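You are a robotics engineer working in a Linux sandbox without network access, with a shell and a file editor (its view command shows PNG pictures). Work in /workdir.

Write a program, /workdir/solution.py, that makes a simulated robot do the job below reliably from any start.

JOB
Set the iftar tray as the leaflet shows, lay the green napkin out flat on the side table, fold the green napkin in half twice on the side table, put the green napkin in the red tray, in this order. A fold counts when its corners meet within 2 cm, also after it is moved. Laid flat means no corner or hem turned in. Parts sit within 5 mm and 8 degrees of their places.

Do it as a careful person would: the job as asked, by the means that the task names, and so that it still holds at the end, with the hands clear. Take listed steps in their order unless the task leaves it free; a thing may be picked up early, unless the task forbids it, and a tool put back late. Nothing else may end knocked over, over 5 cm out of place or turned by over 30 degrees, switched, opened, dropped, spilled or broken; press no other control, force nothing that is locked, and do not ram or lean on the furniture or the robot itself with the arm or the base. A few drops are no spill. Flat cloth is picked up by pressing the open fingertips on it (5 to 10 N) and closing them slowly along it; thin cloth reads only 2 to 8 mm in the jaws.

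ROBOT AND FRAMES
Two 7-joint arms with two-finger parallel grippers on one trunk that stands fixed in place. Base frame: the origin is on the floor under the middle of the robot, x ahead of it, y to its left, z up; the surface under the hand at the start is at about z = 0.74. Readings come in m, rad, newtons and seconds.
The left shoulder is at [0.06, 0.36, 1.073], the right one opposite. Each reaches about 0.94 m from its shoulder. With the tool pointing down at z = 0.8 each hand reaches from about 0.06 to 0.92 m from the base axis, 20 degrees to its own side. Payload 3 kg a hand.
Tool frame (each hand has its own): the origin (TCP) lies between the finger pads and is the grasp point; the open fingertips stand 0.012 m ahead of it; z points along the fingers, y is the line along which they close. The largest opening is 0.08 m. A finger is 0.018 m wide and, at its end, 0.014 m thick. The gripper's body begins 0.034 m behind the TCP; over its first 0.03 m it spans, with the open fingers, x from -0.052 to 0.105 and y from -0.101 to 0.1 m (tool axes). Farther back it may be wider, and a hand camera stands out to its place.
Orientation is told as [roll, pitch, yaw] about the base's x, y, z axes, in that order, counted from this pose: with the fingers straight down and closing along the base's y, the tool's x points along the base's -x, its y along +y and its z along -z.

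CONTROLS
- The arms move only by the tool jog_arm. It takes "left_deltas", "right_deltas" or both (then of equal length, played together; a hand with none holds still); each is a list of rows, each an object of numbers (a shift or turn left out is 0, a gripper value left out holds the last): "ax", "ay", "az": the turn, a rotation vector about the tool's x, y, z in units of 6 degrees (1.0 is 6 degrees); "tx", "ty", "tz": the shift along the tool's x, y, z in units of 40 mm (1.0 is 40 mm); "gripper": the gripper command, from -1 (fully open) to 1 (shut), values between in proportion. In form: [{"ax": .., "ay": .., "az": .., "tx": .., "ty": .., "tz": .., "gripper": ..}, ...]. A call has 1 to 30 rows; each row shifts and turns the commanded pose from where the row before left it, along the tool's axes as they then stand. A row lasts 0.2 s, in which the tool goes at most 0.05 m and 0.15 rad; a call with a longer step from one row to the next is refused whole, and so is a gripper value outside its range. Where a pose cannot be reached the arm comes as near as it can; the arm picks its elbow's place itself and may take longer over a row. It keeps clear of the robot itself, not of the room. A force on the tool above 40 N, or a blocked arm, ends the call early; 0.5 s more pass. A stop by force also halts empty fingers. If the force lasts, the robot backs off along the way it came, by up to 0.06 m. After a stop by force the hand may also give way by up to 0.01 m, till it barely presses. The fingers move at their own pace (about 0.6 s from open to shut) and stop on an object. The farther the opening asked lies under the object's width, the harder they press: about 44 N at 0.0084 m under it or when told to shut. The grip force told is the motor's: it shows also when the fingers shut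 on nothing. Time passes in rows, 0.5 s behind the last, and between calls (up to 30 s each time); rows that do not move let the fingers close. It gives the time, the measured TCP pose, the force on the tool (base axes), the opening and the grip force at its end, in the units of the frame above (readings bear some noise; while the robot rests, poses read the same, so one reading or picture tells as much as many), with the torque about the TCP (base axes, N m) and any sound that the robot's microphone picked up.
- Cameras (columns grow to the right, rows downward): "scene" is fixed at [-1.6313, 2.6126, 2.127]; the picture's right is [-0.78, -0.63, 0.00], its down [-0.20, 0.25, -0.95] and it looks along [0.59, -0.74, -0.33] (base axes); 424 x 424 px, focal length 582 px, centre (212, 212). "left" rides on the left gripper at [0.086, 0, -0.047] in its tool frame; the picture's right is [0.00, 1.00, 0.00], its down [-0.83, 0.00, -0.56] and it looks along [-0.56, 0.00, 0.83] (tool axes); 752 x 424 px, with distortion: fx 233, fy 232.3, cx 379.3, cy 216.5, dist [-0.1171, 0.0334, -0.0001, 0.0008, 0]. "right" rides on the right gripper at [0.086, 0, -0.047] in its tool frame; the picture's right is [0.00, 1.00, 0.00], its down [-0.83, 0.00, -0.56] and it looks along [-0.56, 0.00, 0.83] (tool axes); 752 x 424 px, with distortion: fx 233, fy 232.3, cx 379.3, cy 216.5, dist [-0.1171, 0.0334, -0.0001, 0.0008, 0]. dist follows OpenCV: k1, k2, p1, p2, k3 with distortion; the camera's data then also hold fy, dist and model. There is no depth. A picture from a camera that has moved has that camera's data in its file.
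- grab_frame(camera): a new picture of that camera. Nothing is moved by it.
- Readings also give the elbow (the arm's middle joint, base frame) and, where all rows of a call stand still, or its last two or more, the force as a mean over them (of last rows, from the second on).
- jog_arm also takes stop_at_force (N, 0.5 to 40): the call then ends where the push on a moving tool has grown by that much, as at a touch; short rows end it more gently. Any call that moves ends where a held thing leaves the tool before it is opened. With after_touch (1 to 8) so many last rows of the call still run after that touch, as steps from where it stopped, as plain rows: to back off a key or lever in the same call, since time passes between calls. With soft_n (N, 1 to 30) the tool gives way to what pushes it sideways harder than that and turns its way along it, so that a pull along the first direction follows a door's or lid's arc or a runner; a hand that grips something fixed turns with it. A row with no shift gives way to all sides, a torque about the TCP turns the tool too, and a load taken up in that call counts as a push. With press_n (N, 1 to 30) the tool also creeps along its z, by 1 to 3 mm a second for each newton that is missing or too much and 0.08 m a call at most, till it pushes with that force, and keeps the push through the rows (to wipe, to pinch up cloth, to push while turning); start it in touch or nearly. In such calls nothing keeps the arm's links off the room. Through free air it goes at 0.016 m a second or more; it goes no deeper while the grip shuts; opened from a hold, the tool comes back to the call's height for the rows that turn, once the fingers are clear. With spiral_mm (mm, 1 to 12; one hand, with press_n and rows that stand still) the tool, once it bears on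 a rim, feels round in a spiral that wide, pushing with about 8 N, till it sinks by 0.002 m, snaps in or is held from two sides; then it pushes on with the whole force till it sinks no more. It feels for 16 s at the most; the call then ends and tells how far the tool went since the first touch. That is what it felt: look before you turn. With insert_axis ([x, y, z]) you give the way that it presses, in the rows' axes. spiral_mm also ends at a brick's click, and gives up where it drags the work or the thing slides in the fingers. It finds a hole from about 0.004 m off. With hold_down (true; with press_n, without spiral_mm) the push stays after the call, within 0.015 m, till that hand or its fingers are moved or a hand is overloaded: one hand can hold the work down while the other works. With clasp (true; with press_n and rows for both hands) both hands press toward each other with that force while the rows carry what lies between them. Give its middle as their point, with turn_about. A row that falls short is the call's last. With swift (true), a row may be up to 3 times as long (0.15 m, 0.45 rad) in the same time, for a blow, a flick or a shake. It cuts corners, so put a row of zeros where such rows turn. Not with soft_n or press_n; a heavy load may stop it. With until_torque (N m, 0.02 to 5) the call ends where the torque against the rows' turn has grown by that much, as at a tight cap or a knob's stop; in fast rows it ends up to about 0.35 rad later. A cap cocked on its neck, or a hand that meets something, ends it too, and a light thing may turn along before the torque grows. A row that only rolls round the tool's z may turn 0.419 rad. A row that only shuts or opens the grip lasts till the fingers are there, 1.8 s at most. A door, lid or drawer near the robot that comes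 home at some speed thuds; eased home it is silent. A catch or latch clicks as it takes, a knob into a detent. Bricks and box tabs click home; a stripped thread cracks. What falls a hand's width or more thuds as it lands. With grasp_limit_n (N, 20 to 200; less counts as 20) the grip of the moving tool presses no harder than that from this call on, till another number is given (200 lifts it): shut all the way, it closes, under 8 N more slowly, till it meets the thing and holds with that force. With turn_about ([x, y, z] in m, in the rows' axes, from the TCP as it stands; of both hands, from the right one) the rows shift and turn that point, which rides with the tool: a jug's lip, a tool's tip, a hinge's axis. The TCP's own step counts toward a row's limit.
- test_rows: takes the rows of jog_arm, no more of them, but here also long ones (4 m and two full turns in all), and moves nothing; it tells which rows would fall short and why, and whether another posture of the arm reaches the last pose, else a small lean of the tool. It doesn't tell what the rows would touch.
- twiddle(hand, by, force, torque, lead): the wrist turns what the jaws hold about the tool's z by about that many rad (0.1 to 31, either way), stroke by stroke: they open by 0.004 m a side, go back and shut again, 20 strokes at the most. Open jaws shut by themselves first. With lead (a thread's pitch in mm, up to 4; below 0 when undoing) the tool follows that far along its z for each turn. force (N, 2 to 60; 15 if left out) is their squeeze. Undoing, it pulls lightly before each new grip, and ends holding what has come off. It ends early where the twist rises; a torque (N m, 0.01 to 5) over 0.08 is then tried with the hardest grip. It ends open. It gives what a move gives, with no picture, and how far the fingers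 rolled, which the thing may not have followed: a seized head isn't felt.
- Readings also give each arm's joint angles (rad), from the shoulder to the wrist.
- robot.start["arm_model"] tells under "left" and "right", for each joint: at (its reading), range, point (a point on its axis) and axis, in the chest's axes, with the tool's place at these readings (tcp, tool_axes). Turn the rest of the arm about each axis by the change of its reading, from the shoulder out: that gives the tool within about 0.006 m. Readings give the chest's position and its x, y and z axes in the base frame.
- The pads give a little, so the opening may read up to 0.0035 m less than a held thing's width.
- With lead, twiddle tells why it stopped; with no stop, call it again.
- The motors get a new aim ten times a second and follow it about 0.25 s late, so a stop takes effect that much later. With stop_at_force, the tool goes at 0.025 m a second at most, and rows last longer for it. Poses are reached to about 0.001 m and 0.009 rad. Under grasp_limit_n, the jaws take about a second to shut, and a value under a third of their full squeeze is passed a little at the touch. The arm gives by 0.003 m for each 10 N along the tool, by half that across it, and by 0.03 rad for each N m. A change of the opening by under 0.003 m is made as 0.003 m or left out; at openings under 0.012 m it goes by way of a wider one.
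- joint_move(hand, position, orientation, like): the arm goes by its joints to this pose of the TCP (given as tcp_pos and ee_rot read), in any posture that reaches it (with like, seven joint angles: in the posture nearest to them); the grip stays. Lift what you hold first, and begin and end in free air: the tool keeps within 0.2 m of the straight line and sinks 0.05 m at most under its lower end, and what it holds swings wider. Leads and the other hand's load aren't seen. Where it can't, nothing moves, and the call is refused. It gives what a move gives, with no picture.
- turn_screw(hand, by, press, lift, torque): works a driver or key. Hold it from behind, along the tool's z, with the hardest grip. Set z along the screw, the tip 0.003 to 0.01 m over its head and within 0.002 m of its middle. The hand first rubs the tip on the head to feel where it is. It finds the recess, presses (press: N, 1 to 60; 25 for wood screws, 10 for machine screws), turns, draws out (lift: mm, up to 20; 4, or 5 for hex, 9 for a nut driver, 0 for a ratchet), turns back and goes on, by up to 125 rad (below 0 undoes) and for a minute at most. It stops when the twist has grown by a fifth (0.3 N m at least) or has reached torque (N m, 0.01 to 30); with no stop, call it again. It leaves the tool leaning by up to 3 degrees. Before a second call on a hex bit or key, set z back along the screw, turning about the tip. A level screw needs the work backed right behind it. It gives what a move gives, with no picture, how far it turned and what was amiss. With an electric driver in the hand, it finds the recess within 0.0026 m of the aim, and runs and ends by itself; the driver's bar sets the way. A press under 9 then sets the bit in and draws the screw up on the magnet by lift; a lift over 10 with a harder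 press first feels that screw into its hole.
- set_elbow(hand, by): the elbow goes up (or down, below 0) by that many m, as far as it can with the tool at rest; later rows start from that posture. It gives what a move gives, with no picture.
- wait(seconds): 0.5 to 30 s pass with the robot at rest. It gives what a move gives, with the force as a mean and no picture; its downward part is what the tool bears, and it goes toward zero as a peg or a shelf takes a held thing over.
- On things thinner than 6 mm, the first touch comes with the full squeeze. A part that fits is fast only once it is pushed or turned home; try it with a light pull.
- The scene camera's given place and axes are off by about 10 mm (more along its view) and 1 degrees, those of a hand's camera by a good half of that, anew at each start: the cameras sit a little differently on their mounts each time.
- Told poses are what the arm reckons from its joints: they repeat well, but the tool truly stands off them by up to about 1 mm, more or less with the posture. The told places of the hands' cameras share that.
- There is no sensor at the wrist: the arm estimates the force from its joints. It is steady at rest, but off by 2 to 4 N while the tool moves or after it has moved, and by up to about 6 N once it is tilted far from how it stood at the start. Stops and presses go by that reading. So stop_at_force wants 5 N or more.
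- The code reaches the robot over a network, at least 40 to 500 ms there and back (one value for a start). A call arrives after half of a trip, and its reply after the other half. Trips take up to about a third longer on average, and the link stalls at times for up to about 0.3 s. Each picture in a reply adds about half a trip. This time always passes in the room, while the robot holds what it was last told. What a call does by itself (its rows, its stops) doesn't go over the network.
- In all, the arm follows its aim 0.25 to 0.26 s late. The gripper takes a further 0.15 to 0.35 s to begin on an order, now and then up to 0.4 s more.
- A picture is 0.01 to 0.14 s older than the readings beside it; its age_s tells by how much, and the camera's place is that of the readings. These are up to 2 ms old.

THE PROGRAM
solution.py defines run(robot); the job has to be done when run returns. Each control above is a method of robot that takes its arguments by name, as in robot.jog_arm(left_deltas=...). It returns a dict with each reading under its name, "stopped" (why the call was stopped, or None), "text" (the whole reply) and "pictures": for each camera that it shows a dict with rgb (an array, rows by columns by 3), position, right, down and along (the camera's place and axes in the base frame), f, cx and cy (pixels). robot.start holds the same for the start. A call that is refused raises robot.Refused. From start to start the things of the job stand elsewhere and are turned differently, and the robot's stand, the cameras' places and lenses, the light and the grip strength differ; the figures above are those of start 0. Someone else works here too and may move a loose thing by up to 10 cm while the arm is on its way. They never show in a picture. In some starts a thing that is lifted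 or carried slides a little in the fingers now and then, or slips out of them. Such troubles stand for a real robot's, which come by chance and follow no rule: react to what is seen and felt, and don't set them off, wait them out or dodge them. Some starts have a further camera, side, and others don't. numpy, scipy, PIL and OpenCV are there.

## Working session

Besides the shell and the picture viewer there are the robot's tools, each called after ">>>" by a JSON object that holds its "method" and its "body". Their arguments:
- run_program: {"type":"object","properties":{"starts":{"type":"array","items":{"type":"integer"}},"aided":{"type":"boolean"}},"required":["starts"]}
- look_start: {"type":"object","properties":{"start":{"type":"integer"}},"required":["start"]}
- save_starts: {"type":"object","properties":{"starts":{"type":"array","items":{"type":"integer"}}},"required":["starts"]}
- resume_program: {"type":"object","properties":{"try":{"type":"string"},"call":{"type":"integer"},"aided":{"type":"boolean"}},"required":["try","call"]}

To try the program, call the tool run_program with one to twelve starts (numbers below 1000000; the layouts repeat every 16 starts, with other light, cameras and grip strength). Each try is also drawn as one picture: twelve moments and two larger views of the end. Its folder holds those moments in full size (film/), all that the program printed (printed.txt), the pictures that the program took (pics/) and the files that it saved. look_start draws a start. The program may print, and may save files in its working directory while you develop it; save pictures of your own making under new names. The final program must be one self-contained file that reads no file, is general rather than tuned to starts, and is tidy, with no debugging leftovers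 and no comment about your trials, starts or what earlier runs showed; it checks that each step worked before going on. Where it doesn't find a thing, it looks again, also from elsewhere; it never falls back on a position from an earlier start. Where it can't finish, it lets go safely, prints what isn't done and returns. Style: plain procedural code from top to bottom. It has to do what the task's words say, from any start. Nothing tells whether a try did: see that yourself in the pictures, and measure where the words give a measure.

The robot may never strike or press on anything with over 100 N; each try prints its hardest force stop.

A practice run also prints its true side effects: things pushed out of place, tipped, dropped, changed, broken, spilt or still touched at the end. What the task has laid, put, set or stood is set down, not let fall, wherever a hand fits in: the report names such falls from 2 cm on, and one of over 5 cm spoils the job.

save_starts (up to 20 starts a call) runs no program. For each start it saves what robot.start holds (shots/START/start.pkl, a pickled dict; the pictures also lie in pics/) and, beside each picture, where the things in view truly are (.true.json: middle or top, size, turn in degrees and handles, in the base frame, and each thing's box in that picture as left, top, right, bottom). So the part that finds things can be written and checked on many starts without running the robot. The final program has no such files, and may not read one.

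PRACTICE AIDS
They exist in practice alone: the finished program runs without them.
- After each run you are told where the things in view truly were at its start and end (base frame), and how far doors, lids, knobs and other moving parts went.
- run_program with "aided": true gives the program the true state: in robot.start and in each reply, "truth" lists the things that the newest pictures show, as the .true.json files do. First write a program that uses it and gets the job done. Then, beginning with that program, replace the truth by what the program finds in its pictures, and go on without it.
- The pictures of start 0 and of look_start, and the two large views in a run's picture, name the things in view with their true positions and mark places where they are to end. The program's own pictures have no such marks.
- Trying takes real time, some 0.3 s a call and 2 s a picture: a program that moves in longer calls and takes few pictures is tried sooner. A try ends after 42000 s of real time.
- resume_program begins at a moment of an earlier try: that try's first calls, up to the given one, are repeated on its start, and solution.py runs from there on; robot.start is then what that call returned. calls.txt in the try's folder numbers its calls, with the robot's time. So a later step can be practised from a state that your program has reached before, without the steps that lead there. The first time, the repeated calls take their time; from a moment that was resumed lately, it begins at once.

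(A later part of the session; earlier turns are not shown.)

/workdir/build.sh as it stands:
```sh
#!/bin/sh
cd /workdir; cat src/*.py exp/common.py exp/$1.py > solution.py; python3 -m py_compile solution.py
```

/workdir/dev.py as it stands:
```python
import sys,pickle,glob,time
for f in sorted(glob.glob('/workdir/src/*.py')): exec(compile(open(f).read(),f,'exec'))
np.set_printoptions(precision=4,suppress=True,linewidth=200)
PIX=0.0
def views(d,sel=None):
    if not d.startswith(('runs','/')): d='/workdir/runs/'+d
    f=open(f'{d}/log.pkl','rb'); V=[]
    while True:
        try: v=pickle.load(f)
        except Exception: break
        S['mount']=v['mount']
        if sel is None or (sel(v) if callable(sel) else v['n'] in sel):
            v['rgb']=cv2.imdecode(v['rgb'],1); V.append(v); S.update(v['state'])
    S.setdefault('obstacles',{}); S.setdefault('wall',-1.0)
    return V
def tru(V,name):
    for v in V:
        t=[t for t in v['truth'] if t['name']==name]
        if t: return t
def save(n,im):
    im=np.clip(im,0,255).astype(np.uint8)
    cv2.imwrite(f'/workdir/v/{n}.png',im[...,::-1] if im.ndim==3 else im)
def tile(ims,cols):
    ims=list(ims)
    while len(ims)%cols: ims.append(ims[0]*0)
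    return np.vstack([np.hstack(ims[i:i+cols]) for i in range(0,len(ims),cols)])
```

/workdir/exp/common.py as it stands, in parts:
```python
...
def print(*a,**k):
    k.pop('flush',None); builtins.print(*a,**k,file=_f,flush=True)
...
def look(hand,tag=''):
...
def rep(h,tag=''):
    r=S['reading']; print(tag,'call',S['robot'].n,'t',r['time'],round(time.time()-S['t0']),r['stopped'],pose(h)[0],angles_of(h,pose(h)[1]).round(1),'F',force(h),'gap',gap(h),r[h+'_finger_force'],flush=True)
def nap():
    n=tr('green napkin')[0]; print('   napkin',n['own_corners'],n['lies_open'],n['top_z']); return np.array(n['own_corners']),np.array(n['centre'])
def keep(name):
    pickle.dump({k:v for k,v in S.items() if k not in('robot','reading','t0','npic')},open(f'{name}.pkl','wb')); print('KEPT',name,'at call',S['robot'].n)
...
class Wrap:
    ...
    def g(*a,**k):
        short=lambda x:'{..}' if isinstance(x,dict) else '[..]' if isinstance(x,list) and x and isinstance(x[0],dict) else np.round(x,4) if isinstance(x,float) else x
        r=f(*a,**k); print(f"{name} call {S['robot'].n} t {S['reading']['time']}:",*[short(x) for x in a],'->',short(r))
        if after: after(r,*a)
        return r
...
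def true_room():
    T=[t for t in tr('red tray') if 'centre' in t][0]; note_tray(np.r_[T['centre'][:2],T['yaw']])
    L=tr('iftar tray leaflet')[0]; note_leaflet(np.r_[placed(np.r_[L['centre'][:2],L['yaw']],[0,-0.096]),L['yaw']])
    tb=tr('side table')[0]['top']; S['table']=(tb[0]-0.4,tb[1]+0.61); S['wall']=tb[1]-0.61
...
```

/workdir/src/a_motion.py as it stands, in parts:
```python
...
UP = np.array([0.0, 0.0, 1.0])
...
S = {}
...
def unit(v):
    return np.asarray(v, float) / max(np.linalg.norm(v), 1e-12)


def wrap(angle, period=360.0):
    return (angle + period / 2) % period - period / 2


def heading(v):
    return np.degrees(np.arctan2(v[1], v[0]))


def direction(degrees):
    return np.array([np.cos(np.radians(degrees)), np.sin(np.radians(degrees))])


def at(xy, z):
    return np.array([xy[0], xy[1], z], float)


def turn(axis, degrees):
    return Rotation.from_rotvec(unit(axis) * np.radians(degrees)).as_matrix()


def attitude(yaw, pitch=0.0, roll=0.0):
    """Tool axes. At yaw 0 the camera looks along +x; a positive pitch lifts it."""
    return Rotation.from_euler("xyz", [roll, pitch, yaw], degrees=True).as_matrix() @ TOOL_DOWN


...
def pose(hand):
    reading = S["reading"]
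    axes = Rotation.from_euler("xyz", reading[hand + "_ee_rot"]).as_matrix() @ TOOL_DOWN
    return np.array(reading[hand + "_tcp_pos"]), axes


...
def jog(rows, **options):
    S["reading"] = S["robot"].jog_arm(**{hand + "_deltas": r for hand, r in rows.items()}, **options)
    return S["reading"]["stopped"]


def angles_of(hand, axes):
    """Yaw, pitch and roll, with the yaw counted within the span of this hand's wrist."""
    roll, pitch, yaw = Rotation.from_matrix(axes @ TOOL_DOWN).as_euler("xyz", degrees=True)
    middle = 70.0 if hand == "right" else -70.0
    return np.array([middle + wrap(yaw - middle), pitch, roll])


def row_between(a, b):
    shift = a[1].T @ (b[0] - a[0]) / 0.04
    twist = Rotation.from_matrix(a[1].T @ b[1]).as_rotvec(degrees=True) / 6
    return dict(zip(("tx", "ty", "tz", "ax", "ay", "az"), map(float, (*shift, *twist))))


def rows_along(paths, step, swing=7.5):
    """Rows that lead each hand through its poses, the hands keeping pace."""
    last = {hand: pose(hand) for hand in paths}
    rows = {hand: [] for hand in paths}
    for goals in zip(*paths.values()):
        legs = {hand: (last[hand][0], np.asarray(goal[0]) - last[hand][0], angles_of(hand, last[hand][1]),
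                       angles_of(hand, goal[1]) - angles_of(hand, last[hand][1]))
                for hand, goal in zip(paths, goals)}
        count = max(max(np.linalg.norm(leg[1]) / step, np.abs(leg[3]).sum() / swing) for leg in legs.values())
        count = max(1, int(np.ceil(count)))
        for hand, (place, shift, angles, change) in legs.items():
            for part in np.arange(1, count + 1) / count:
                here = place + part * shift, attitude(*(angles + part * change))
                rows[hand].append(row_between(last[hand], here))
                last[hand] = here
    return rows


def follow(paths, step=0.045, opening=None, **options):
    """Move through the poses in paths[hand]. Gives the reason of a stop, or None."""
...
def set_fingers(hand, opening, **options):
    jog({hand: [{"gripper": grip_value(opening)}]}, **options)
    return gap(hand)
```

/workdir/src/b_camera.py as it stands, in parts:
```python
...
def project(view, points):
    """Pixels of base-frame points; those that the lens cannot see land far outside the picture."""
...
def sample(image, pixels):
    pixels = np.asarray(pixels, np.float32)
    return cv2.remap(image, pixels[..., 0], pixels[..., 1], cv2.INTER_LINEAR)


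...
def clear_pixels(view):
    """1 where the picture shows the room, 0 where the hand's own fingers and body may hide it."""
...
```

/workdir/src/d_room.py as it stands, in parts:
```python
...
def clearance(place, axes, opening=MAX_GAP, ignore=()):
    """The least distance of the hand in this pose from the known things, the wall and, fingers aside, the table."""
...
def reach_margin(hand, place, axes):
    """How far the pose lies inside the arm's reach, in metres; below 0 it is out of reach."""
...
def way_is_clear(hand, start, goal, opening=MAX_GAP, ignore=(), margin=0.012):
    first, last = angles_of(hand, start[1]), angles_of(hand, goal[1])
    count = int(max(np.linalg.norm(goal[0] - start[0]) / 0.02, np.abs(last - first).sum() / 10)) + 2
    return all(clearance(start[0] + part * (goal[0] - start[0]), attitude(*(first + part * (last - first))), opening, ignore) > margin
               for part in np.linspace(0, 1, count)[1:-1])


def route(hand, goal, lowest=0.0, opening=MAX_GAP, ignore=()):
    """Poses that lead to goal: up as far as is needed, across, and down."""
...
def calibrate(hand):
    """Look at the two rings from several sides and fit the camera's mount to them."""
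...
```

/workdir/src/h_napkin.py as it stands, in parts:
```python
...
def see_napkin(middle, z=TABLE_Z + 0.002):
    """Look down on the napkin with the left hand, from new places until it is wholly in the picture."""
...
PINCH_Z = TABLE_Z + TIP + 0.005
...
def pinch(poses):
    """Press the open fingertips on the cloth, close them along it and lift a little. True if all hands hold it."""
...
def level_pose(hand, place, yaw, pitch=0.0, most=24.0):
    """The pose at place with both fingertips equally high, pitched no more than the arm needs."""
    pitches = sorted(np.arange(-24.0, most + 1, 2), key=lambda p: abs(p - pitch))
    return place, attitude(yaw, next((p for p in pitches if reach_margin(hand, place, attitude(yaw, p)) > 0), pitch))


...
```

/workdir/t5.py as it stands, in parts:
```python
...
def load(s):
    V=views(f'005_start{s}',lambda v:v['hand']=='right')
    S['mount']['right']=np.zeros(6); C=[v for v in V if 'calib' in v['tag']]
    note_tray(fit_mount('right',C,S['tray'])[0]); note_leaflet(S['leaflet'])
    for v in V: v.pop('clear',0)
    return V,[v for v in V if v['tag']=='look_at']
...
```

View /workdir/v/a.png

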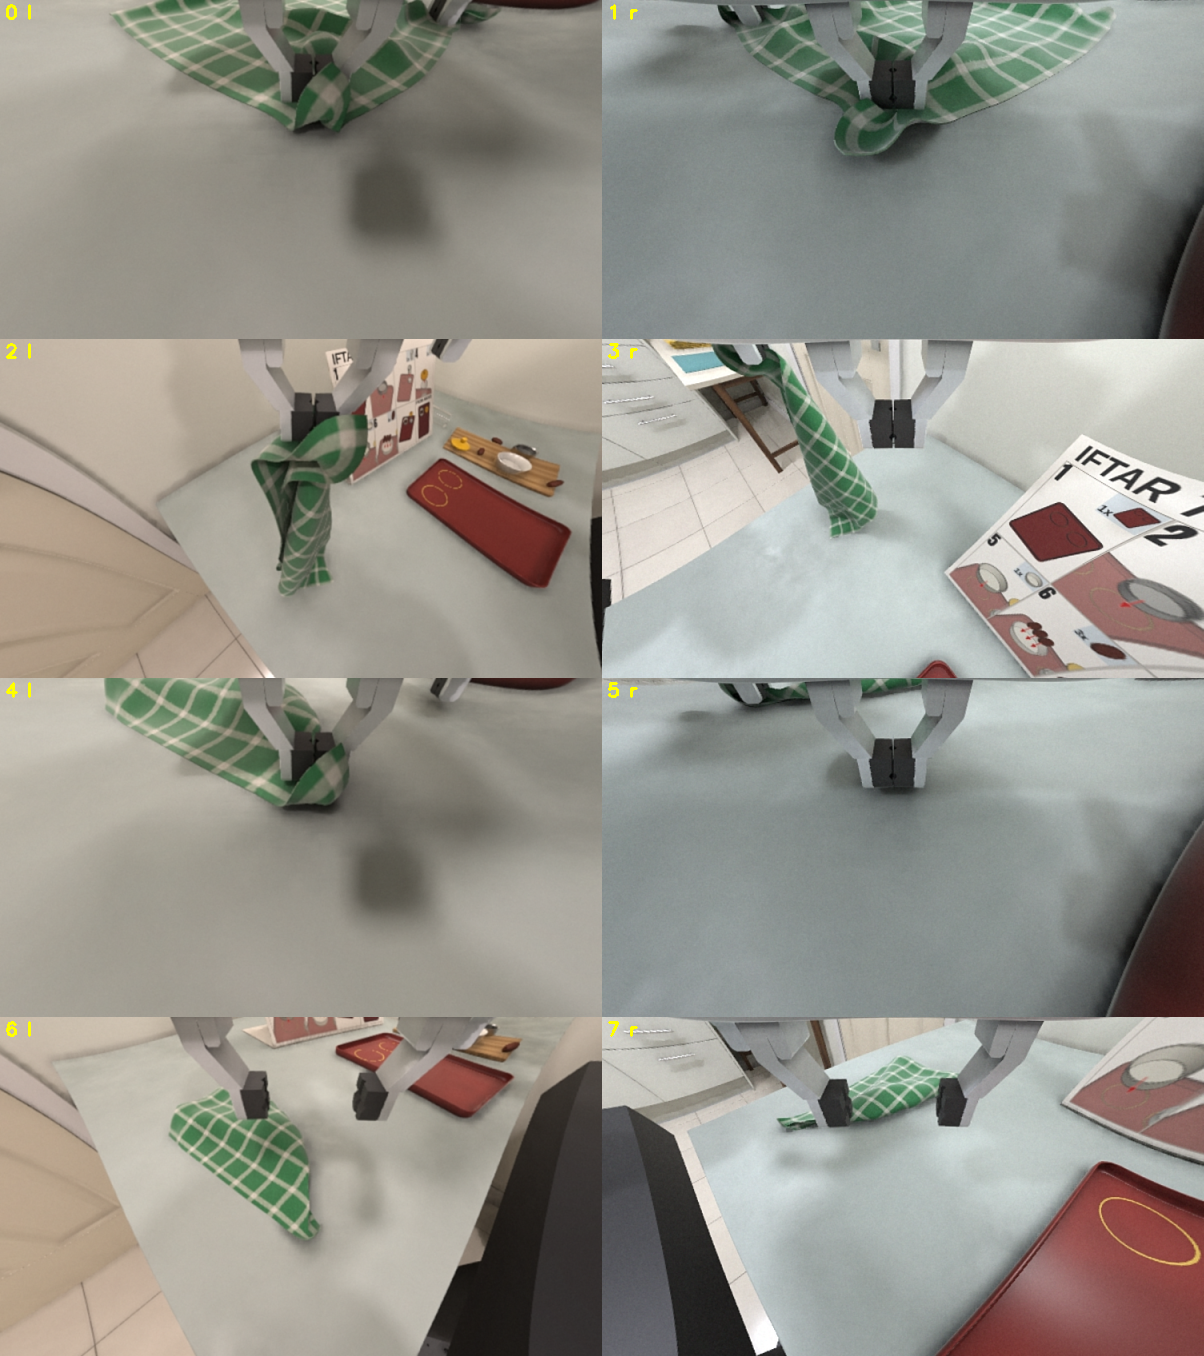

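```bash
cd /workdir
python3 - <<'E'
import re
p='/workdir/src/a_motion.py'; s=open(p).read()
old=s[s.index('def angles_of'):s.index('def row_between')]
new='''def angles_of(hand, axes):
    """The tool's yaw, counted within the span of this hand's wrist, and its lean about the base's x and y."""
    hinge = np.cross(-UP, axes[:, 2])
    lean = unit(hinge) * np.degrees(np.arctan2(np.linalg.norm(hinge), -axes[2, 2]))
    yaw = heading(Rotation.from_rotvec(-lean, degrees=True).apply(-axes[:, 0]))
    middle = 90.0 if hand == "right" else -80.0
    return np.array([middle + wrap(yaw - middle), lean[0], lean[1]])


def axes_of(angles):
    return Rotation.from_rotvec([angles[1], angles[2], 0], degrees=True).as_matrix() @ attitude(angles[0])


'''
s=s.replace(old,new).replace('attitude(*(angles + part * change))','axes_of(angles + part * change)')
s=s.replace('np.abs(leg[3]).sum() / swing','(abs(leg[3][0]) + np.hypot(*leg[3][1:])) / swing')
open(p,'w').write(s)
p='/workdir/src/d_room.py'; s=open(p).read()
s=s.replace('attitude(*(first + part * (last - first)))','axes_of(first + part * (last - first))'); open(p,'w').write(s)
E
grep -n "angles_of" src/*.py | cut -c1-150
cat > kin.py <<'E'
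from dev import *
_st=pickle.load(open('/workdir/shots/0/start.pkl','rb')); AM=_st['arm_model']; CH=np.array([0,0,1.073])
def fk(h,q):
    m=AM[h]; R=np.eye(3); t=np.zeros(3); P=[];A=[]
    for p,a,d in zip(np.array(m['point']),np.array(m['axis']),q-np.array(m['at'])):
        P.append(R@p+t+CH); A.append(R@a); r=cv2.Rodrigues(unit(a)*d)[0]; t=t+R@(p-r@p); R=R@r
    return R@m['tcp']+t+CH,R@np.array(m['tool_axes']).T,np.array(P),np.array(A)
def ik(h,q,p,Ax,n=25):
    lo,hi=np.array(AM[h]['range']).T; q=q.copy()
    for i in range(n):
        x,R,P,A=fk(h,q); e=np.r_[p-x,0.3*Rotation.from_matrix(Ax@R.T).as_rotvec()]
        J=np.vstack([np.cross(A,x-P).T,0.3*A.T]); Ji=J.T@np.linalg.inv(J@J.T+1e-4*np.eye(6))
        u=(2*q-lo-hi)/(hi-lo); g=-0.1*u**9; g[2]-=0.004*q[2]
        q=np.clip(q+np.clip(Ji@e+(np.eye(7)-Ji@J)@g,-.2,.2),lo,hi)
    return q,np.linalg.norm(e)
def walk(h,goals,q=None):
    q=np.array(AM[h]['at']) if q is None else q
    for p,Ax in goals:
        x,R=fk(h,q)[:2]; a,b=angles_of(h,R),angles_of(h,Ax); worst=0
        for s in np.linspace(0,1,16)[1:]:
            q,e=ik(h,q,x+s*(np.array(p)-x),axes_of(a+s*(b-a)),12); worst=max(worst,e)
    return q,worst
if __name__=='__main__':
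  print(AM['left']['range'][6])
  for h,sg in (('right',1),('left',-1)):
    for y in (0.05,0.2,0.35):
      for z,pitch,tw in ((1.05,-90,0),(1.05,-135,0),(1.35,-90,180),(1.35,-45,0)):
        out=[]
        for yaw in (-20,10,40,70,100,130):
            A=attitude(sg*yaw,pitch)@turn(UP,tw)
            q,e=walk(h,[([0.48,y,z],attitude(sg*yaw,-60)),([0.48,y,z],A)]); out.append(f'{yaw}:'+('ok ' if e<0.004 else '-- ')+f'{q[4]:+.1f} {q[6]:+.1f}')
        print(h,y,z,pitch,tw,' | '.join(out))
E
python3 kin.py
```

```text
src/a_motion.py:75:def angles_of(hand, axes):
src/a_motion.py:99:        legs = {hand: (last[hand][0], np.asarray(goal[0]) - last[hand][0], angles_of(hand, last[hand][1]),
src/a_motion.py:100:                       angles_of(hand, goal[1]) - angles_of(hand, last[hand][1]))
src/d_room.py:106:    first, last = angles_of(hand, start[1]), angles_of(hand, goal[1])
src/h_napkin.py:134:    follow({hand: [(at(pose(hand)[0], PINCH_Z), attitude(*angles_of(hand, pose(hand)[1])[:2]))] for hand in hands}, step=0.015)
src/h_napkin.py:217:        turned = attitude(-90 + wrap(angles_of("left", axes)[0] - heading(inward) + 90, 180))
[-3.64774, 2.07694]
right 0.05 1.05 -90 0 -20:-- -2.5 +2.1 | 10:ok +0.4 +1.2 | 40:-- +0.1 +1.0 | 70:ok +2.4 -2.7 | 100:ok +1.8 -2.5 | 130:ok +1.3 -2.4
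right 0.05 1.05 -135 0 -20:-- -2.9 +2.1 | 10:-- +1.9 +0.2 | 40:-- +1.4 +1.3 | 70:ok +2.5 -3.0 | 100:ok +2.1 -2.7 | 130:ok +1.7 -2.4
right 0.05 1.35 -90 180 -20:ok -1.5 -1.3 | 10:ok -1.7 -1.1 | 40:-- -0.4 -2.4 | 70:-- -0.7 -3.2 | 100:ok +1.6 +1.3 | 130:ok +1.5 +1.3
right 0.05 1.35 -45 0 -20:ok -0.7 +1.4 | 10:ok -0.4 +0.8 | 40:ok +0.1 +0.0 | 70:ok +0.5 -0.7 | 100:ok +0.7 -1.3 | 130:ok +0.8 -1.6
right 0.2 1.05 -90 0 -20:-- -1.2 +2.1 | 10:-- -2.7 +2.0 | 40:-- -2.9 +2.1 | 70:ok +2.7 -2.8 | 100:ok +1.9 -2.5 | 130:ok +1.4 -2.2
right 0.2 1.05 -135 0 -20:-- -2.7 +2.1 | 10:-- -2.9 +2.1 | 40:-- -2.9 +2.1 | 70:ok +2.5 -3.2 | 100:ok +2.1 -2.8 | 130:ok +1.7 -2.3
right 0.2 1.35 -90 180 -20:ok -1.7 -1.4 | 10:ok -1.8 -1.3 | 40:ok -2.3 -0.9 | 70:-- +2.1 -3.6 | 100:ok +1.7 +1.3 | 130:ok +1.5 +1.4
right 0.2 1.35 -45 0 -20:ok -1.1 +1.4 | 10:ok -0.8 +1.1 | 40:ok -0.3 +0.4 | 70:ok +0.3 -0.5 | 100:ok +0.7 -1.1 | 130:ok +0.6 -1.3
right 0.35 1.05 -90 0 -20:-- -0.3 +1.6 | 10:ok -2.3 +2.1 | 40:-- -2.9 +2.0 | 70:-- -0.2 -1.0 | 100:ok +1.8 -2.4 | 130:ok +1.2 -2.0
right 0.35 1.05 -135 0 -20:-- -0.5 +1.7 | 10:-- -2.9 +2.1 | 40:-- -2.9 +2.1 | 70:-- -1.7 -0.1 | 100:ok +2.0 -2.8 | 130:ok +1.7 -2.0
right 0.35 1.35 -90 180 -20:-- -0.0 -2.0 | 10:ok -1.7 -1.5 | 40:ok -1.9 -1.3 | 70:ok -0.8 -2.7 | 100:ok +1.5 +1.5 | 130:-- +0.1 +1.9
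right 0.35 1.35 -45 0 -20:-- -0.3 +1.3 | 10:-- -0.1 +0.8 | 40:ok -0.5 +0.4 | 70:ok +0.1 -0.2 | 100:-- -0.0 -0.7 | 130:-- +0.1 -1.0
left 0.05 1.05 -90 0 -20:-- -1.8 +2.1 | 10:-- -2.8 +2.0 | 40:-- -0.0 -0.1 | 70:ok +2.2 -2.7 | 100:ok +1.6 -2.5 | 130:ok +1.2 -2.4
left 0.05 1.05 -135 0 -20:-- -2.9 +2.1 | 10:-- -2.9 +2.1 | 40:-- -0.0 -0.2 | 70:ok +2.5 -2.9 | 100:ok +2.0 -2.7 | 130:ok +1.6 -2.5
left 0.05 1.35 -90 180 -20:ok -1.5 -1.3 | 10:ok -1.9 -1.1 | 40:-- -0.5 -2.6 | 70:ok -0.9 -3.2 | 100:ok +1.5 +1.3 | 130:ok +1.5 +1.3
left 0.05 1.35 -45 0 -20:ok -0.6 +1.2 | 10:ok -0.4 +0.7 | 40:ok -0.0 -0.1 | 70:ok +0.4 -0.8 | 100:ok +0.7 -1.4 | 130:ok +0.8 -1.8
left 0.2 1.05 -90 0 -20:ok +0.4 +1.3 | 10:-- +0.1 +1.5 | 40:-- -0.1 -1.5 | 70:ok +1.4 -2.6 | 100:ok +1.4 -2.5 | 130:ok +1.0 -2.6
left 0.2 1.05 -135 0 -20:-- +0.0 +2.1 | 10:-- +1.7 +1.1 | 40:-- -1.8 -0.8 | 70:ok +1.3 -3.0 | 100:ok +1.7 -2.7 | 130:ok +1.4 -2.5
left 0.2 1.35 -90 180 -20:ok -1.6 -1.3 | 10:ok -2.3 -0.9 | 40:ok -1.0 -2.6 | 70:ok -0.8 -3.4 | 100:ok +1.4 +1.3 | 130:ok +1.4 +1.2
left 0.2 1.35 -45 0 -20:ok -0.5 +1.0 | 10:ok -0.3 +0.4 | 40:ok +0.0 -0.3 | 70:ok +0.4 -1.0 | 100:ok +0.6 -1.5 | 130:ok +0.7 -2.0
left 0.35 1.05 -90 0 -20:-- -2.9 +2.1 | 10:-- -0.3 -0.1 | 40:ok -0.3 -1.5 | 70:ok +0.9 -2.2 | 100:ok +1.1 -2.6 | 130:ok +0.8 -2.7
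left 0.35 1.05 -135 0 -20:-- -2.9 +2.1 | 10:-- -1.7 -1.1 | 40:-- +1.3 -3.2 | 70:ok +1.0 -2.6 | 100:ok +1.4 -2.7 | 130:ok +1.1 -2.5
left 0.35 1.35 -90 180 -20:ok -1.9 -1.3 | 10:ok -2.3 -1.4 | 40:ok -1.1 -3.1 | 70:-- -0.5 -3.6 | 100:ok +1.3 +1.3 | 130:ok +1.3 +1.2
left 0.35 1.35 -45 0 -20:ok -0.5 +0.7 | 10:ok -0.3 +0.1 | 40:ok +0.0 -0.6 | 70:ok +0.3 -1.1 | 100:ok +0.5 -1.7 | 130:ok +0.6 -2.2
```

```bash
cd /workdir && cat > t7.py <<'E'
from kin import *
h='left'
for x,y in ((0.45,0.1),(0.45,0.22),(0.55,0.15),(0.37,0.15)):
  for z in (1.12,1.2,1.28):
    out=[]
    for pitch in (-150,-165,-178):
        q,e=walk(h,[([x,y,z],attitude(-110,-60)),([x,y,z],attitude(-110,pitch))]); out.append(f'{pitch}:'+('ok ' if e<0.004 else '-- ')+str(q.round(1)))
    print(x,y,z,' | '.join(out), fk(h,q)[2][3].round(2))
h='right'
for y in (0.1,0.22):
  for z in (1.45,1.55,1.62):
    out=[]
    for yaw,pitch in ((55,-50),(55,-70),(55,-90),(80,-90)):
        q,e=walk(h,[([0.48,y,1.1],attitude(yaw,-20)),([0.48,y,z],attitude(yaw,pitch))]); out.append(f'{yaw} {pitch}:'+('ok ' if e<0.004 else '-- '))
    print(y,z,' | '.join(out))
E
python3 t7.py
```

```text
0.45 0.1 1.12 -150:ok [ 0.4  0.5 -0.2  2.4  2.1  2.7 -2.5] | -165:ok [ 0.3  0.6  0.   2.4  2.2  2.8 -2.5] | -178:ok [ 0.1  0.7  0.3  2.3  2.2  2.9 -2.5] [0.31 0.31 1.27]
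0.45 0.1 1.2 -150:ok [ 0.6  0.3 -0.4  2.5  2.3  2.6 -2.3] | -165:ok [ 0.4  0.3 -0.1  2.5  2.5  2.7 -2.2] | -178:ok [ 0.1  0.4  0.4  2.5  2.6  2.8 -2.2] [0.25 0.31 1.33]
0.45 0.1 1.28 -150:ok [ 0.9  0.  -0.6  2.5  2.3  2.4 -2.1] | -165:ok [ 0.9  0.1 -0.4  2.5  2.7  2.6 -2. ] | -178:-- [ 0.3  0.1  0.2  2.5  2.9  2.6 -1.9] [0.17 0.3  1.37]
0.45 0.22 1.12 -150:ok [ 0.3  0.5 -0.3  2.4  1.8  2.8 -2.5] | -165:ok [ 0.1  0.5 -0.1  2.4  1.9  2.9 -2.4] | -178:ok [-0.1  0.6  0.2  2.5  2.   3.  -2.4] [0.31 0.37 1.29]
0.45 0.22 1.2 -150:ok [ 0.6  0.3 -0.7  2.5  2.1  2.8 -2.2] | -165:ok [ 0.4  0.3 -0.3  2.6  2.4  2.9 -2. ] | -178:ok [-0.1  0.3  0.3  2.6  2.6  2.9 -2. ] [0.23 0.35 1.35]
0.45 0.22 1.28 -150:ok [ 1.2 -0.  -1.2  2.6  2.1  2.5 -2. ] | -165:ok [ 1.3  0.  -1.2  2.6  2.6  2.7 -1.8] | -178:-- [ 1.1  0.  -0.8  2.7  2.9  2.7 -1.6] [0.14 0.33 1.39]
0.55 0.15 1.12 -150:ok [ 0.1  0.6  0.   2.1  2.   2.6 -2.3] | -165:ok [-0.   0.7  0.2  2.1  2.2  2.7 -2.3] | -178:ok [-0.2  0.8  0.4  2.1  2.2  2.7 -2.2] [0.34 0.37 1.24]
0.55 0.15 1.2 -150:ok [ 0.2  0.4 -0.1  2.2  2.2  2.5 -2.1] | -165:ok [ 0.   0.5  0.2  2.2  2.4  2.6 -2.1] | -178:ok [-0.2  0.6  0.5  2.2  2.5  2.6 -2.1] [0.29 0.36 1.3 ]
0.55 0.15 1.28 -150:ok [ 0.3  0.2 -0.1  2.2  2.4  2.4 -1.9] | -165:ok [ 0.1  0.3  0.1  2.3  2.6  2.5 -1.9] | -178:ok [-0.2  0.4  0.6  2.3  2.7  2.5 -1.9] [0.24 0.35 1.35]
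0.37 0.15 1.12 -150:ok [ 2.  -0.9 -2.   2.6  1.3  1.9 -2.7] | -165:ok [ 2.1 -1.2 -2.   2.6  1.3  1.9 -2.8] | -178:ok [ 2.2 -1.3 -2.1  2.5  1.3  2.  -2.8] [0.3  0.58 1.11]
0.37 0.15 1.2 -150:ok [ 1.8 -0.8 -1.7  2.7  1.5  1.9 -2.6] | -165:ok [ 1.9 -1.  -1.8  2.7  1.5  1.9 -2.7] | -178:ok [ 2.1 -1.2 -1.8  2.6  1.5  2.  -2.8] [0.28 0.58 1.18]
0.37 0.15 1.28 -150:ok [ 1.5 -0.9 -1.3  2.7  1.7  1.7 -2.4] | -165:ok [ 1.8 -1.  -1.5  2.7  1.8  1.9 -2.6] | -178:ok [ 2.  -1.1 -1.6  2.7  1.8  2.  -2.7] [0.24 0.59 1.23]
0.1 1.45 55 -50:ok  | 55 -70:ok  | 55 -90:ok  | 80 -90:ok 
0.1 1.55 55 -50:ok  | 55 -70:ok  | 55 -90:ok  | 80 -90:ok 
0.1 1.62 55 -50:--  | 55 -70:ok  | 55 -90:ok  | 80 -90:ok 
0.22 1.45 55 -50:ok  | 55 -70:ok  | 55 -90:ok  | 80 -90:ok 
0.22 1.55 55 -50:--  | 55 -70:ok  | 55 -90:ok  | 80 -90:ok 
0.22 1.62 55 -50:--  | 55 -70:--  | 55 -90:ok  | 80 -90:ok 
```

```bash
cd /workdir && python3 - <<'E'
import cv2,numpy as np
ims=[cv2.imread(f'/workdir/shots/{s}/pics/000_scene.png') for s in (0,3,4,9,10,12)]
cv2.imwrite('/workdir/v/a.png',np.vstack([np.hstack(ims[:3]),np.hstack(ims[3:])]))
E
```

```text
(no output)
```

View /workdir/v/a.png

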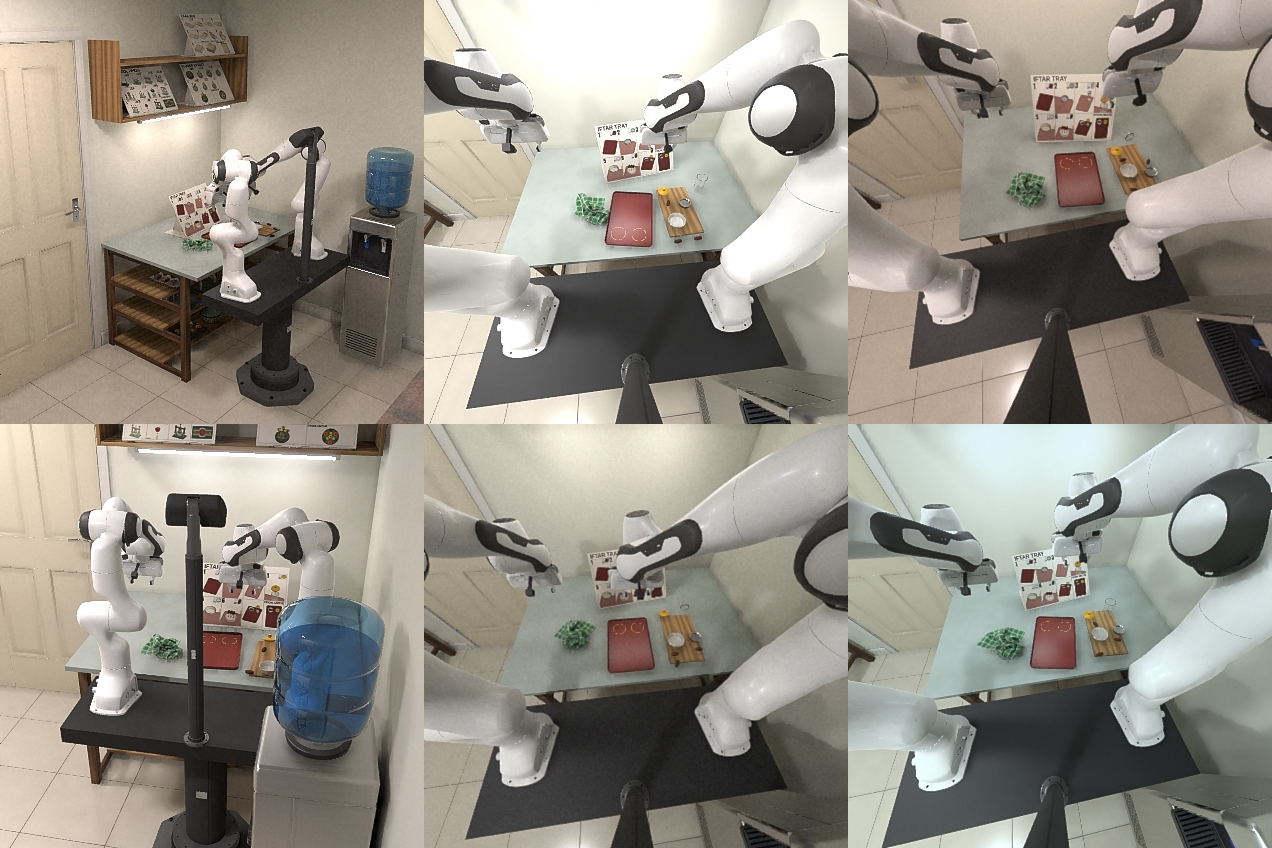

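```bash
cd /workdir && python3 - <<'E'
p='/workdir/src/a_motion.py'; s=open(p).read()
s=s.replace('''    middle = 90.0 if hand == "right" else -80.0
''','''    middle = np.interp(np.linalg.norm(lean), [45, 90], [70, 15]) * (1 if hand == "right" else -1)
''')
open(p,'w').write(s)
E
cat > src/i_air.py <<'E'


# ---------------------------------------------------------------- the hanging napkin

VOXEL = 0.003


def cloth_pixels(view):
    """1 where the picture shows the napkin."""
    if "cloth" not in view:
        red, green, blue = np.moveaxis(cv2.GaussianBlur(view["rgb"].astype(np.float32), (0, 0), 0.8), -1, 0)
        greenness = (green - red) / (green + 15)
        plain = np.median(greenness[np.abs(greenness) < 0.15])
        mask = ((greenness > plain + 0.16) & (green > 1.05 * blue)).astype(np.uint8)
        mask = cv2.morphologyEx(mask, cv2.MORPH_OPEN, np.ones((2, 2)))
        view["cloth"] = cv2.morphologyEx(mask, cv2.MORPH_CLOSE, cv2.getStructuringElement(cv2.MORPH_ELLIPSE, (19, 19)))
    return view["cloth"]


def hull_of(views, low, high):
    """The points of a box that no view shows to be free of cloth."""
    points = np.stack(np.meshgrid(*(np.arange(a, b, VOXEL) for a, b in zip(low, high)), indexing="ij"), -1)
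    flat = points.reshape(len(points), -1, 3)
    seen, free = 0, False
    for view in views:
        pixels = project(view, flat)
        cloth = sample(cv2.dilate(cloth_pixels(view), np.ones((7, 7))), pixels) > 0
        seen, free = seen + cloth, free | (~cloth & (sample(clear_pixels(view), pixels) > 0))
    return flat[~free & (seen >= min(3, len(views)))]


def lowest_corner(points):
    """The lowest tip of the hull, the way from it into the cloth, and the heading of the cloth's plane there."""
    tip = points[points[:, 2] < points[:, 2].min() + 0.007].mean(0)
    section = points[(np.abs(points[:, 2] - tip[2] - 0.025) < 0.005) & (np.linalg.norm(points - tip, axis=1) < 0.05)]
    spread = np.linalg.eigh(np.cov(section[:, :2].T))[1][:, 1]
    return tip, unit(section.mean(0) - tip), heading(spread)
E
cat > exp/e10.py <<'E'
def holds(h): return S['reading'][h+'_finger_force']>4
def up_axes(twist): return axes_of([twist,*angles_of('left',attitude(-110,-160))[1:]])
def go(paths,**k):
    st=follow(paths,**k)
    for h,p in paths.items():
        e=np.linalg.norm(pose(h)[0]-p[-1][0]); a=np.degrees(Rotation.from_matrix(pose(h)[1].T@p[-1][1]).magnitude())
        if st or e>0.01 or a>4: print('MISSED',h,st,e,a,S['reading'][h+'_joint angles']); raise RuntimeError
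def main(robot):
    true_room()
    go({'left':[([0.38,0.56,1.02],attitude(-20))]})
    calibrate('right'); go({'right':route('right',(np.array([0.42,-0.45,1.02]),attitude(20)))})
    calibrate('left'); see_napkin(nap()[1][:2]); go({'left':route('left',(np.array([0.42,0.6,1.15]),attitude(-90)))})
    C,c=nap(); d=heading(c-C[3])-15; u,v=direction(d-45),direction(d+45)
    p=at(C[3,:2]+0.06*u+0.03*v,PINCH_Z)
    G=max((level_pose('right',p,heading(v)+m) for m in (0,180)),key=lambda g:min(clearance(*g,0.04),0.02,reach_margin('right',*g)+0.02))
    pinch({'right':G}); rep('right')
    if not holds('right'): return
    X=np.array([0.5,0.18]); tw=angles_of('right',G[1])[0]
    high=axes_of([60,*angles_of('right',attitude(60,-70))[1:]])
    go({'right':[(at(p,1.0),G[1]),(at(X,1.2),attitude(60,-35)),(at(X,1.55),high)]}); rep('right')
    go({'left':[(at(X+[0.06,0.2],1.2),attitude(-110,-60)),(at(X+[0.06,0.2],1.2),attitude(-110,-100))]},opening=0.08); V=[look('left')]
    keep('hung')
    C,c=nap(); tip=C[C[:,2].argmin()]
    for twist in (-170,-110,-50,10):
        A=up_axes(twist); out=at(unit(A[:2,0]),0)
        go({'left':[(tip+0.07*out-0.06*UP,A)]}); V.append(look('left'))
    C,c=nap(); tip=C[C[:,2].argmin()]
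    t,way,hd=lowest_corner(hull_of(V,tip-[0.1,0.1,0.04],tip+[0.1,0.1,0.08])); print('TIP',t,t-tip,way,hd)
    if np.linalg.norm(t-tip)>0.03: t=tip+0.008*UP; way=UP
    twist=min(np.arange(-150,40,3),key=lambda a:abs(up_axes(a)[:2,1]@direction(hd))); A=up_axes(twist)
    go({'left':[(t-0.05*UP,A),(t+0.015*way,A)]},step=0.03); look('left')
    jog({'left':[{'gripper':1},{}]},grasp_limit_n=200); rep('left'); look('left')
    if not holds('left'): return
    mid=axes_of([twist,*angles_of('left',attitude(-110,-90))[1:]])
    go({'left':[(at(X+[0,0.12],1.27),mid),(at(X+[0,0.12],1.33),attitude(twist))],'right':[(at(X-[0,0.08],1.45),high),(at(X-[0,0.14],1.33),high)]},step=0.03)
    rep('left'); set_fingers('right',0.08); 
    go({'right':[(at(X-[0,0.3],1.33),high),(at(X-[-0.03,0.25],1.1),attitude(100,-60)),(at(X-[-0.03,0.2],1.12),attitude(100,-65))]})
    go({'left':[(at(X,1.36),attitude(twist))]}); keep('corner')
    for a in range(-190,1,38):
        go({'left':[(at(X,1.36),attitude(a))]}); look('right'); C,c=nap(); print('   rel',((C-pose('left')[0])@attitude(a)*1000).round().astype(int).tolist())
    look('left'); rep('left')
E
./build.sh e10
```

```text
(no output)
```

>>> {"method": "run_program", "body": {"starts": [0,1,4,6,9,10], "aided": true}}

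```text
start 0: the program ran to its end; ended at 116 s after 56 calls; force stops 0; side effects: napkin is still touched; picture: runs/025_start0/film.png
truly, at the start (base frame, m): red tray middle [0.552, -0.247, 0.748], turned -87.0 degrees; steel coaster middle [0.555, -0.552, 0.758], turned -90.0 degrees; tea glass middle [0.762, -0.505, 0.766], turned -89.0 degrees; glass cover middle [0.661, -0.447, 0.766], turned -91.0 degrees; date bowl middle [0.495, -0.474, 0.762], turned -90.0 degrees; date middle [0.35, -0.45, 0.749], turned 60.0 degrees; date middle [0.393, -0.556, 0.759], turned -13.0 degrees; date middle [0.491, -0.623, 0.749], turned 180.0 degrees; green napkin middle [0.619, 0.002, 0.754], its own corners [[0.577, -0.013, 0.741], [0.538, 0.052, 0.742], [0.603, 0.085, 0.746], [0.677, -0.109, 0.741]], 32% lying open; side table top [0.725, -0.265, 0.74], turned -90.0 degrees; red tray top [0.498, -0.249, 0.744], turned -87.0 degrees; wooden board middle [0.53, -0.51, 0.745], turned -90.0 degrees; iftar tray leaflet middle [0.872, -0.259, 0.873], turned -86.0 degrees
truly, at the end (base frame, m): red tray middle [0.552, -0.247, 0.748], turned -87.0 degrees; tea glass middle [0.762, -0.505, 0.766], turned -89.0 degrees; date bowl middle [0.495, -0.474, 0.762], turned -90.0 degrees; date middle [0.35, -0.45, 0.749], turned 60.0 degrees; date middle [0.393, -0.556, 0.759], turned -13.0 degrees; date middle [0.491, -0.623, 0.749], turned 180.0 degrees; green napkin middle [0.485, 0.18, 1.154], its own corners [[0.501, 0.205, 1.097], [0.501, 0.18, 1.381], [0.54, 0.143, 1.083], [0.477, 0.134, 0.956]], 15% lying open; side table top [0.725, -0.265, 0.74], turned -90.0 degrees; red tray top [0.498, -0.249, 0.744], turned -87.0 degrees

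start 1: the program ran to its end; ended at 117 s after 56 calls; force stops 0; side effects: napkin is still touched; picture: runs/025_start1/film.png
truly, at the start (base frame, m): red tray middle [0.529, -0.245, 0.748], turned -99.0 degrees; steel coaster middle [0.523, -0.606, 0.755], turned 19.0 degrees; tea glass middle [0.67, -0.584, 0.794], turned -171.0 degrees; glass cover middle [0.64, -0.466, 0.766], turned -90.0 degrees; date bowl middle [0.539, -0.449, 0.762], turned 81.0 degrees; date middle [0.387, -0.608, 0.753], turned 82.0 degrees; date middle [0.45, -0.442, 0.759], turned 133.0 degrees; date middle [0.412, -0.56, 0.759], turned 8.0 degrees; green napkin middle [0.53, -0.015, 0.754], its own corners [[0.491, -0.026, 0.741], [0.456, 0.033, 0.757], [0.534, 0.103, 0.77], [0.599, -0.123, 0.741]], 36% lying open; side table top [0.725, -0.265, 0.74], turned -90.0 degrees; red tray top [0.475, -0.237, 0.744], turned -99.0 degrees; wooden board middle [0.53, -0.51, 0.745], turned -90.0 degrees; iftar tray leaflet middle [0.834, -0.257, 0.873], turned -86.0 degrees
truly, at the end (base frame, m): red tray middle [0.529, -0.245, 0.748], turned -99.0 degrees; steel coaster middle [0.523, -0.606, 0.755], turned 19.0 degrees; tea glass middle [0.67, -0.584, 0.794], turned -171.0 degrees; glass cover middle [0.64, -0.466, 0.766], turned -90.0 degrees; date bowl middle [0.539, -0.449, 0.762], turned 81.0 degrees; date middle [0.387, -0.608, 0.753], turned 82.0 degrees; date middle [0.45, -0.442, 0.759], turned 133.0 degrees; date middle [0.412, -0.56, 0.759], turned 8.0 degrees; green napkin middle [0.496, 0.183, 1.16], its own corners [[0.524, 0.197, 1.104], [0.5, 0.181, 1.388], [0.487, 0.231, 1.101], [0.478, 0.138, 0.956]], 16% lying open; side table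 top [0.725, -0.265, 0.74], turned -90.0 degrees; red tray top [0.475, -0.237, 0.744], turned -99.0 degrees

start 4: the program ran to its end; ended at 84 s after 30 calls; force stops 1, the hardest at 56 N; side effects: none; picture: runs/025_start4/film.png
truly, at the start (base frame, m): red tray middle [0.424, -0.219, 0.748], turned -97.0 degrees; steel coaster middle [0.376, -0.582, 0.758], turned 56.0 degrees; tea glass middle [0.663, -0.561, 0.767], turned -85.0 degrees; glass cover middle [0.543, -0.46, 0.766], turned -90.0 degrees; date bowl middle [0.398, -0.469, 0.762], turned -90.0 degrees; date middle [0.294, -0.461, 0.759], turned -115.0 degrees; date middle [0.449, -0.606, 0.749], turned 149.0 degrees; date middle [0.479, -0.473, 0.759], turned 92.0 degrees; green napkin middle [0.398, 0.035, 0.757], its own corners [[0.36, 0.022, 0.741], [0.319, 0.079, 0.743], [0.37, 0.103, 0.759], [0.468, -0.062, 0.741]], 31% lying open; side table top [0.625, -0.265, 0.74], turned -90.0 degrees; red tray top [0.369, -0.213, 0.744], turned -97.0 degrees; wooden board middle [0.433, -0.504, 0.745], turned -90.0 degrees; iftar tray leaflet middle [0.768, -0.273, 0.873], turned -100.0 degrees
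truly, at the end (base frame, m): red tray middle [0.424, -0.219, 0.748], turned -97.0 degrees; steel coaster middle [0.376, -0.582, 0.758], turned 56.0 degrees; tea glass middle [0.663, -0.561, 0.767], turned -85.0 degrees; glass cover middle [0.543, -0.46, 0.766], turned -90.0 degrees; date bowl middle [0.398, -0.469, 0.762], turned -90.0 degrees; green napkin middle [0.399, 0.031, 0.754], its own corners [[0.36, 0.022, 0.741], [0.32, 0.079, 0.743], [0.372, 0.097, 0.759], [0.467, -0.075, 0.741]], 32% lying open; side table top [0.625, -0.265, 0.74], turned -90.0 degrees; red tray top [0.369, -0.213, 0.744], turned -97.0 degrees; cendol press leaflet middle [0.924, 0.035, 1.693], turned -90.0 degrees

start 6: the program ran to its end; ended at 130 s after 59 calls; force stops 0; side effects: napkin is still touched; picture: runs/025_start6/film.png
truly, at the start (base frame, m): red tray middle [0.49, -0.126, 0.748], turned 171.0 degrees; steel coaster middle [0.455, -0.452, 0.758], turned -90.0 degrees; tea glass middle [0.549, -0.493, 0.794], turned 101.0 degrees; glass cover middle [0.557, -0.357, 0.766], turned -63.0 degrees; date bowl middle [0.284, -0.314, 0.76], turned 87.0 degrees; date middle [0.379, -0.453, 0.759], turned -9.0 degrees; date middle [0.36, -0.513, 0.749], turned -130.0 degrees; date middle [0.284, -0.423, 0.759], turned 14.0 degrees; green napkin middle [0.407, 0.13, 0.757], its own corners [[0.372, 0.108, 0.741], [0.372, 0.176, 0.786], [0.378, 0.209, 0.741], [0.488, 0.058, 0.741]], 29% lying open; side table top [0.625, -0.165, 0.74], turned -90.0 degrees; red tray top [0.498, -0.071, 0.744], turned 171.0 degrees; iftar tray leaflet middle [0.794, -0.206, 0.873], turned -84.0 degrees; wooden board middle [0.43, -0.41, 0.745], turned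 -90.0 degrees
truly, at the end (base frame, m): red tray middle [0.49, -0.126, 0.748], turned 171.0 degrees; steel coaster middle [0.455, -0.452, 0.758], turned -90.0 degrees; tea glass middle [0.549, -0.493, 0.794], turned 101.0 degrees; glass cover middle [0.557, -0.357, 0.766], turned -63.0 degrees; date bowl middle [0.284, -0.314, 0.76], turned 87.0 degrees; date middle [0.379, -0.453, 0.759], turned -9.0 degrees; date middle [0.36, -0.513, 0.749], turned -130.0 degrees; date middle [0.284, -0.423, 0.759], turned 14.0 degrees; green napkin middle [0.486, 0.179, 1.159], its own corners [[0.508, 0.188, 1.114], [0.521, 0.176, 1.378], [0.548, 0.142, 1.075], [0.46, 0.128, 0.965]], 15% lying open; side table top [0.625, -0.165, 0.74], turned -90.0 degrees; red tray top [0.498, -0.071, 0.744], turned 171.0 degrees; iftar tray leaflet middle [0.794, -0.206, 0.873], turned -84.0 degrees

start 9: the program ran to its end; ended at 71 s after 30 calls; force stops 1, the hardest at 104 N; side effects: none; picture: runs/025_start9/film.png
truly, at the start (base frame, m): red tray middle [0.464, 0.047, 0.748], turned -85.0 degrees; steel coaster middle [0.437, -0.306, 0.755], turned 102.0 degrees; tea glass middle [0.65, -0.343, 0.767], turned 63.0 degrees; glass cover middle [0.593, -0.177, 0.763], turned 58.0 degrees; date bowl middle [0.325, -0.202, 0.762], turned 91.0 degrees; date middle [0.484, -0.164, 0.759], turned -14.0 degrees; date middle [0.285, -0.126, 0.759], turned 85.0 degrees; date middle [0.296, -0.326, 0.749], turned -22.0 degrees; green napkin middle [0.424, 0.277, 0.756], its own corners [[0.399, 0.246, 0.741], [0.338, 0.263, 0.75], [0.368, 0.312, 0.744], [0.532, 0.223, 0.741]], 30% lying open; side table top [0.625, 0.035, 0.74], turned -90.0 degrees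; red tray top [0.409, 0.043, 0.744], turned -85.0 degrees; wooden board middle [0.43, -0.21, 0.745], turned -90.0 degrees; iftar tray leaflet middle [0.795, -0.025, 0.873], turned -88.0 degrees
truly, at the end (base frame, m): red tray middle [0.464, 0.047, 0.748], turned -85.0 degrees; steel coaster middle [0.437, -0.306, 0.755], turned 102.0 degrees; glass cover middle [0.593, -0.177, 0.763], turned 58.0 degrees; date bowl middle [0.325, -0.202, 0.762], turned 91.0 degrees; date middle [0.285, -0.126, 0.759], turned 85.0 degrees; green napkin middle [0.429, 0.271, 0.753], its own corners [[0.399, 0.246, 0.741], [0.337, 0.262, 0.75], [0.375, 0.309, 0.745], [0.533, 0.208, 0.741]], 31% lying open; side table top [0.625, 0.035, 0.74], turned -90.0 degrees; red tray top [0.409, 0.043, 0.744], turned -85.0 degrees; iftar tray leaflet middle [0.795, -0.025, 0.873], turned -88.0 degrees

start 10: the program ran to its end; ended at 119 s after 57 calls; force stops 0; side effects: napkin is still touched; picture: runs/025_start10/film.png
truly, at the start (base frame, m): red tray middle [0.423, -0.036, 0.748], turned -91.0 degrees; steel coaster middle [0.408, -0.377, 0.758], turned -175.0 degrees; tea glass middle [0.661, -0.382, 0.766], turned -92.0 degrees; glass cover middle [0.599, -0.25, 0.762], turned 20.0 degrees; date bowl middle [0.398, -0.269, 0.762], turned -92.0 degrees; date middle [0.275, -0.247, 0.754], turned -30.0 degrees; date middle [0.325, -0.249, 0.759], turned -90.0 degrees; date middle [0.338, -0.371, 0.759], turned 86.0 degrees; green napkin middle [0.501, 0.245, 0.754], its own corners [[0.468, 0.23, 0.741], [0.425, 0.294, 0.745], [0.479, 0.314, 0.747], [0.551, 0.131, 0.741]], 32% lying open; side table top [0.625, -0.065, 0.74], turned -90.0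 degrees; red tray top [0.368, -0.035, 0.744], turned -91.0 degrees; wooden board middle [0.432, -0.306, 0.745], turned -92.0 degrees; iftar tray leaflet middle [0.806, -0.076, 0.873], turned -82.0 degrees
truly, at the end (base frame, m): red tray middle [0.423, -0.036, 0.748], turned -91.0 degrees; steel coaster middle [0.408, -0.377, 0.758], turned -175.0 degrees; tea glass middle [0.661, -0.382, 0.766], turned -92.0 degrees; glass cover middle [0.599, -0.25, 0.762], turned 20.0 degrees; date bowl middle [0.398, -0.269, 0.762], turned -92.0 degrees; date middle [0.275, -0.247, 0.754], turned -30.0 degrees; date middle [0.325, -0.249, 0.759], turned -90.0 degrees; date middle [0.338, -0.371, 0.759], turned 86.0 degrees; green napkin middle [0.496, 0.181, 1.153], its own corners [[0.504, 0.219, 1.097], [0.502, 0.179, 1.381], [0.536, 0.121, 1.089], [0.498, 0.153, 0.952]], 14% lying open; side table top [0.625, -0.065, 0.74], turned -90.0 degrees; red tray top [0.368, -0.035, 0.744], turned -91.0 degrees; iftar tray leaflet middle [0.806, -0.076, 0.873], turned -82.0 degrees
```

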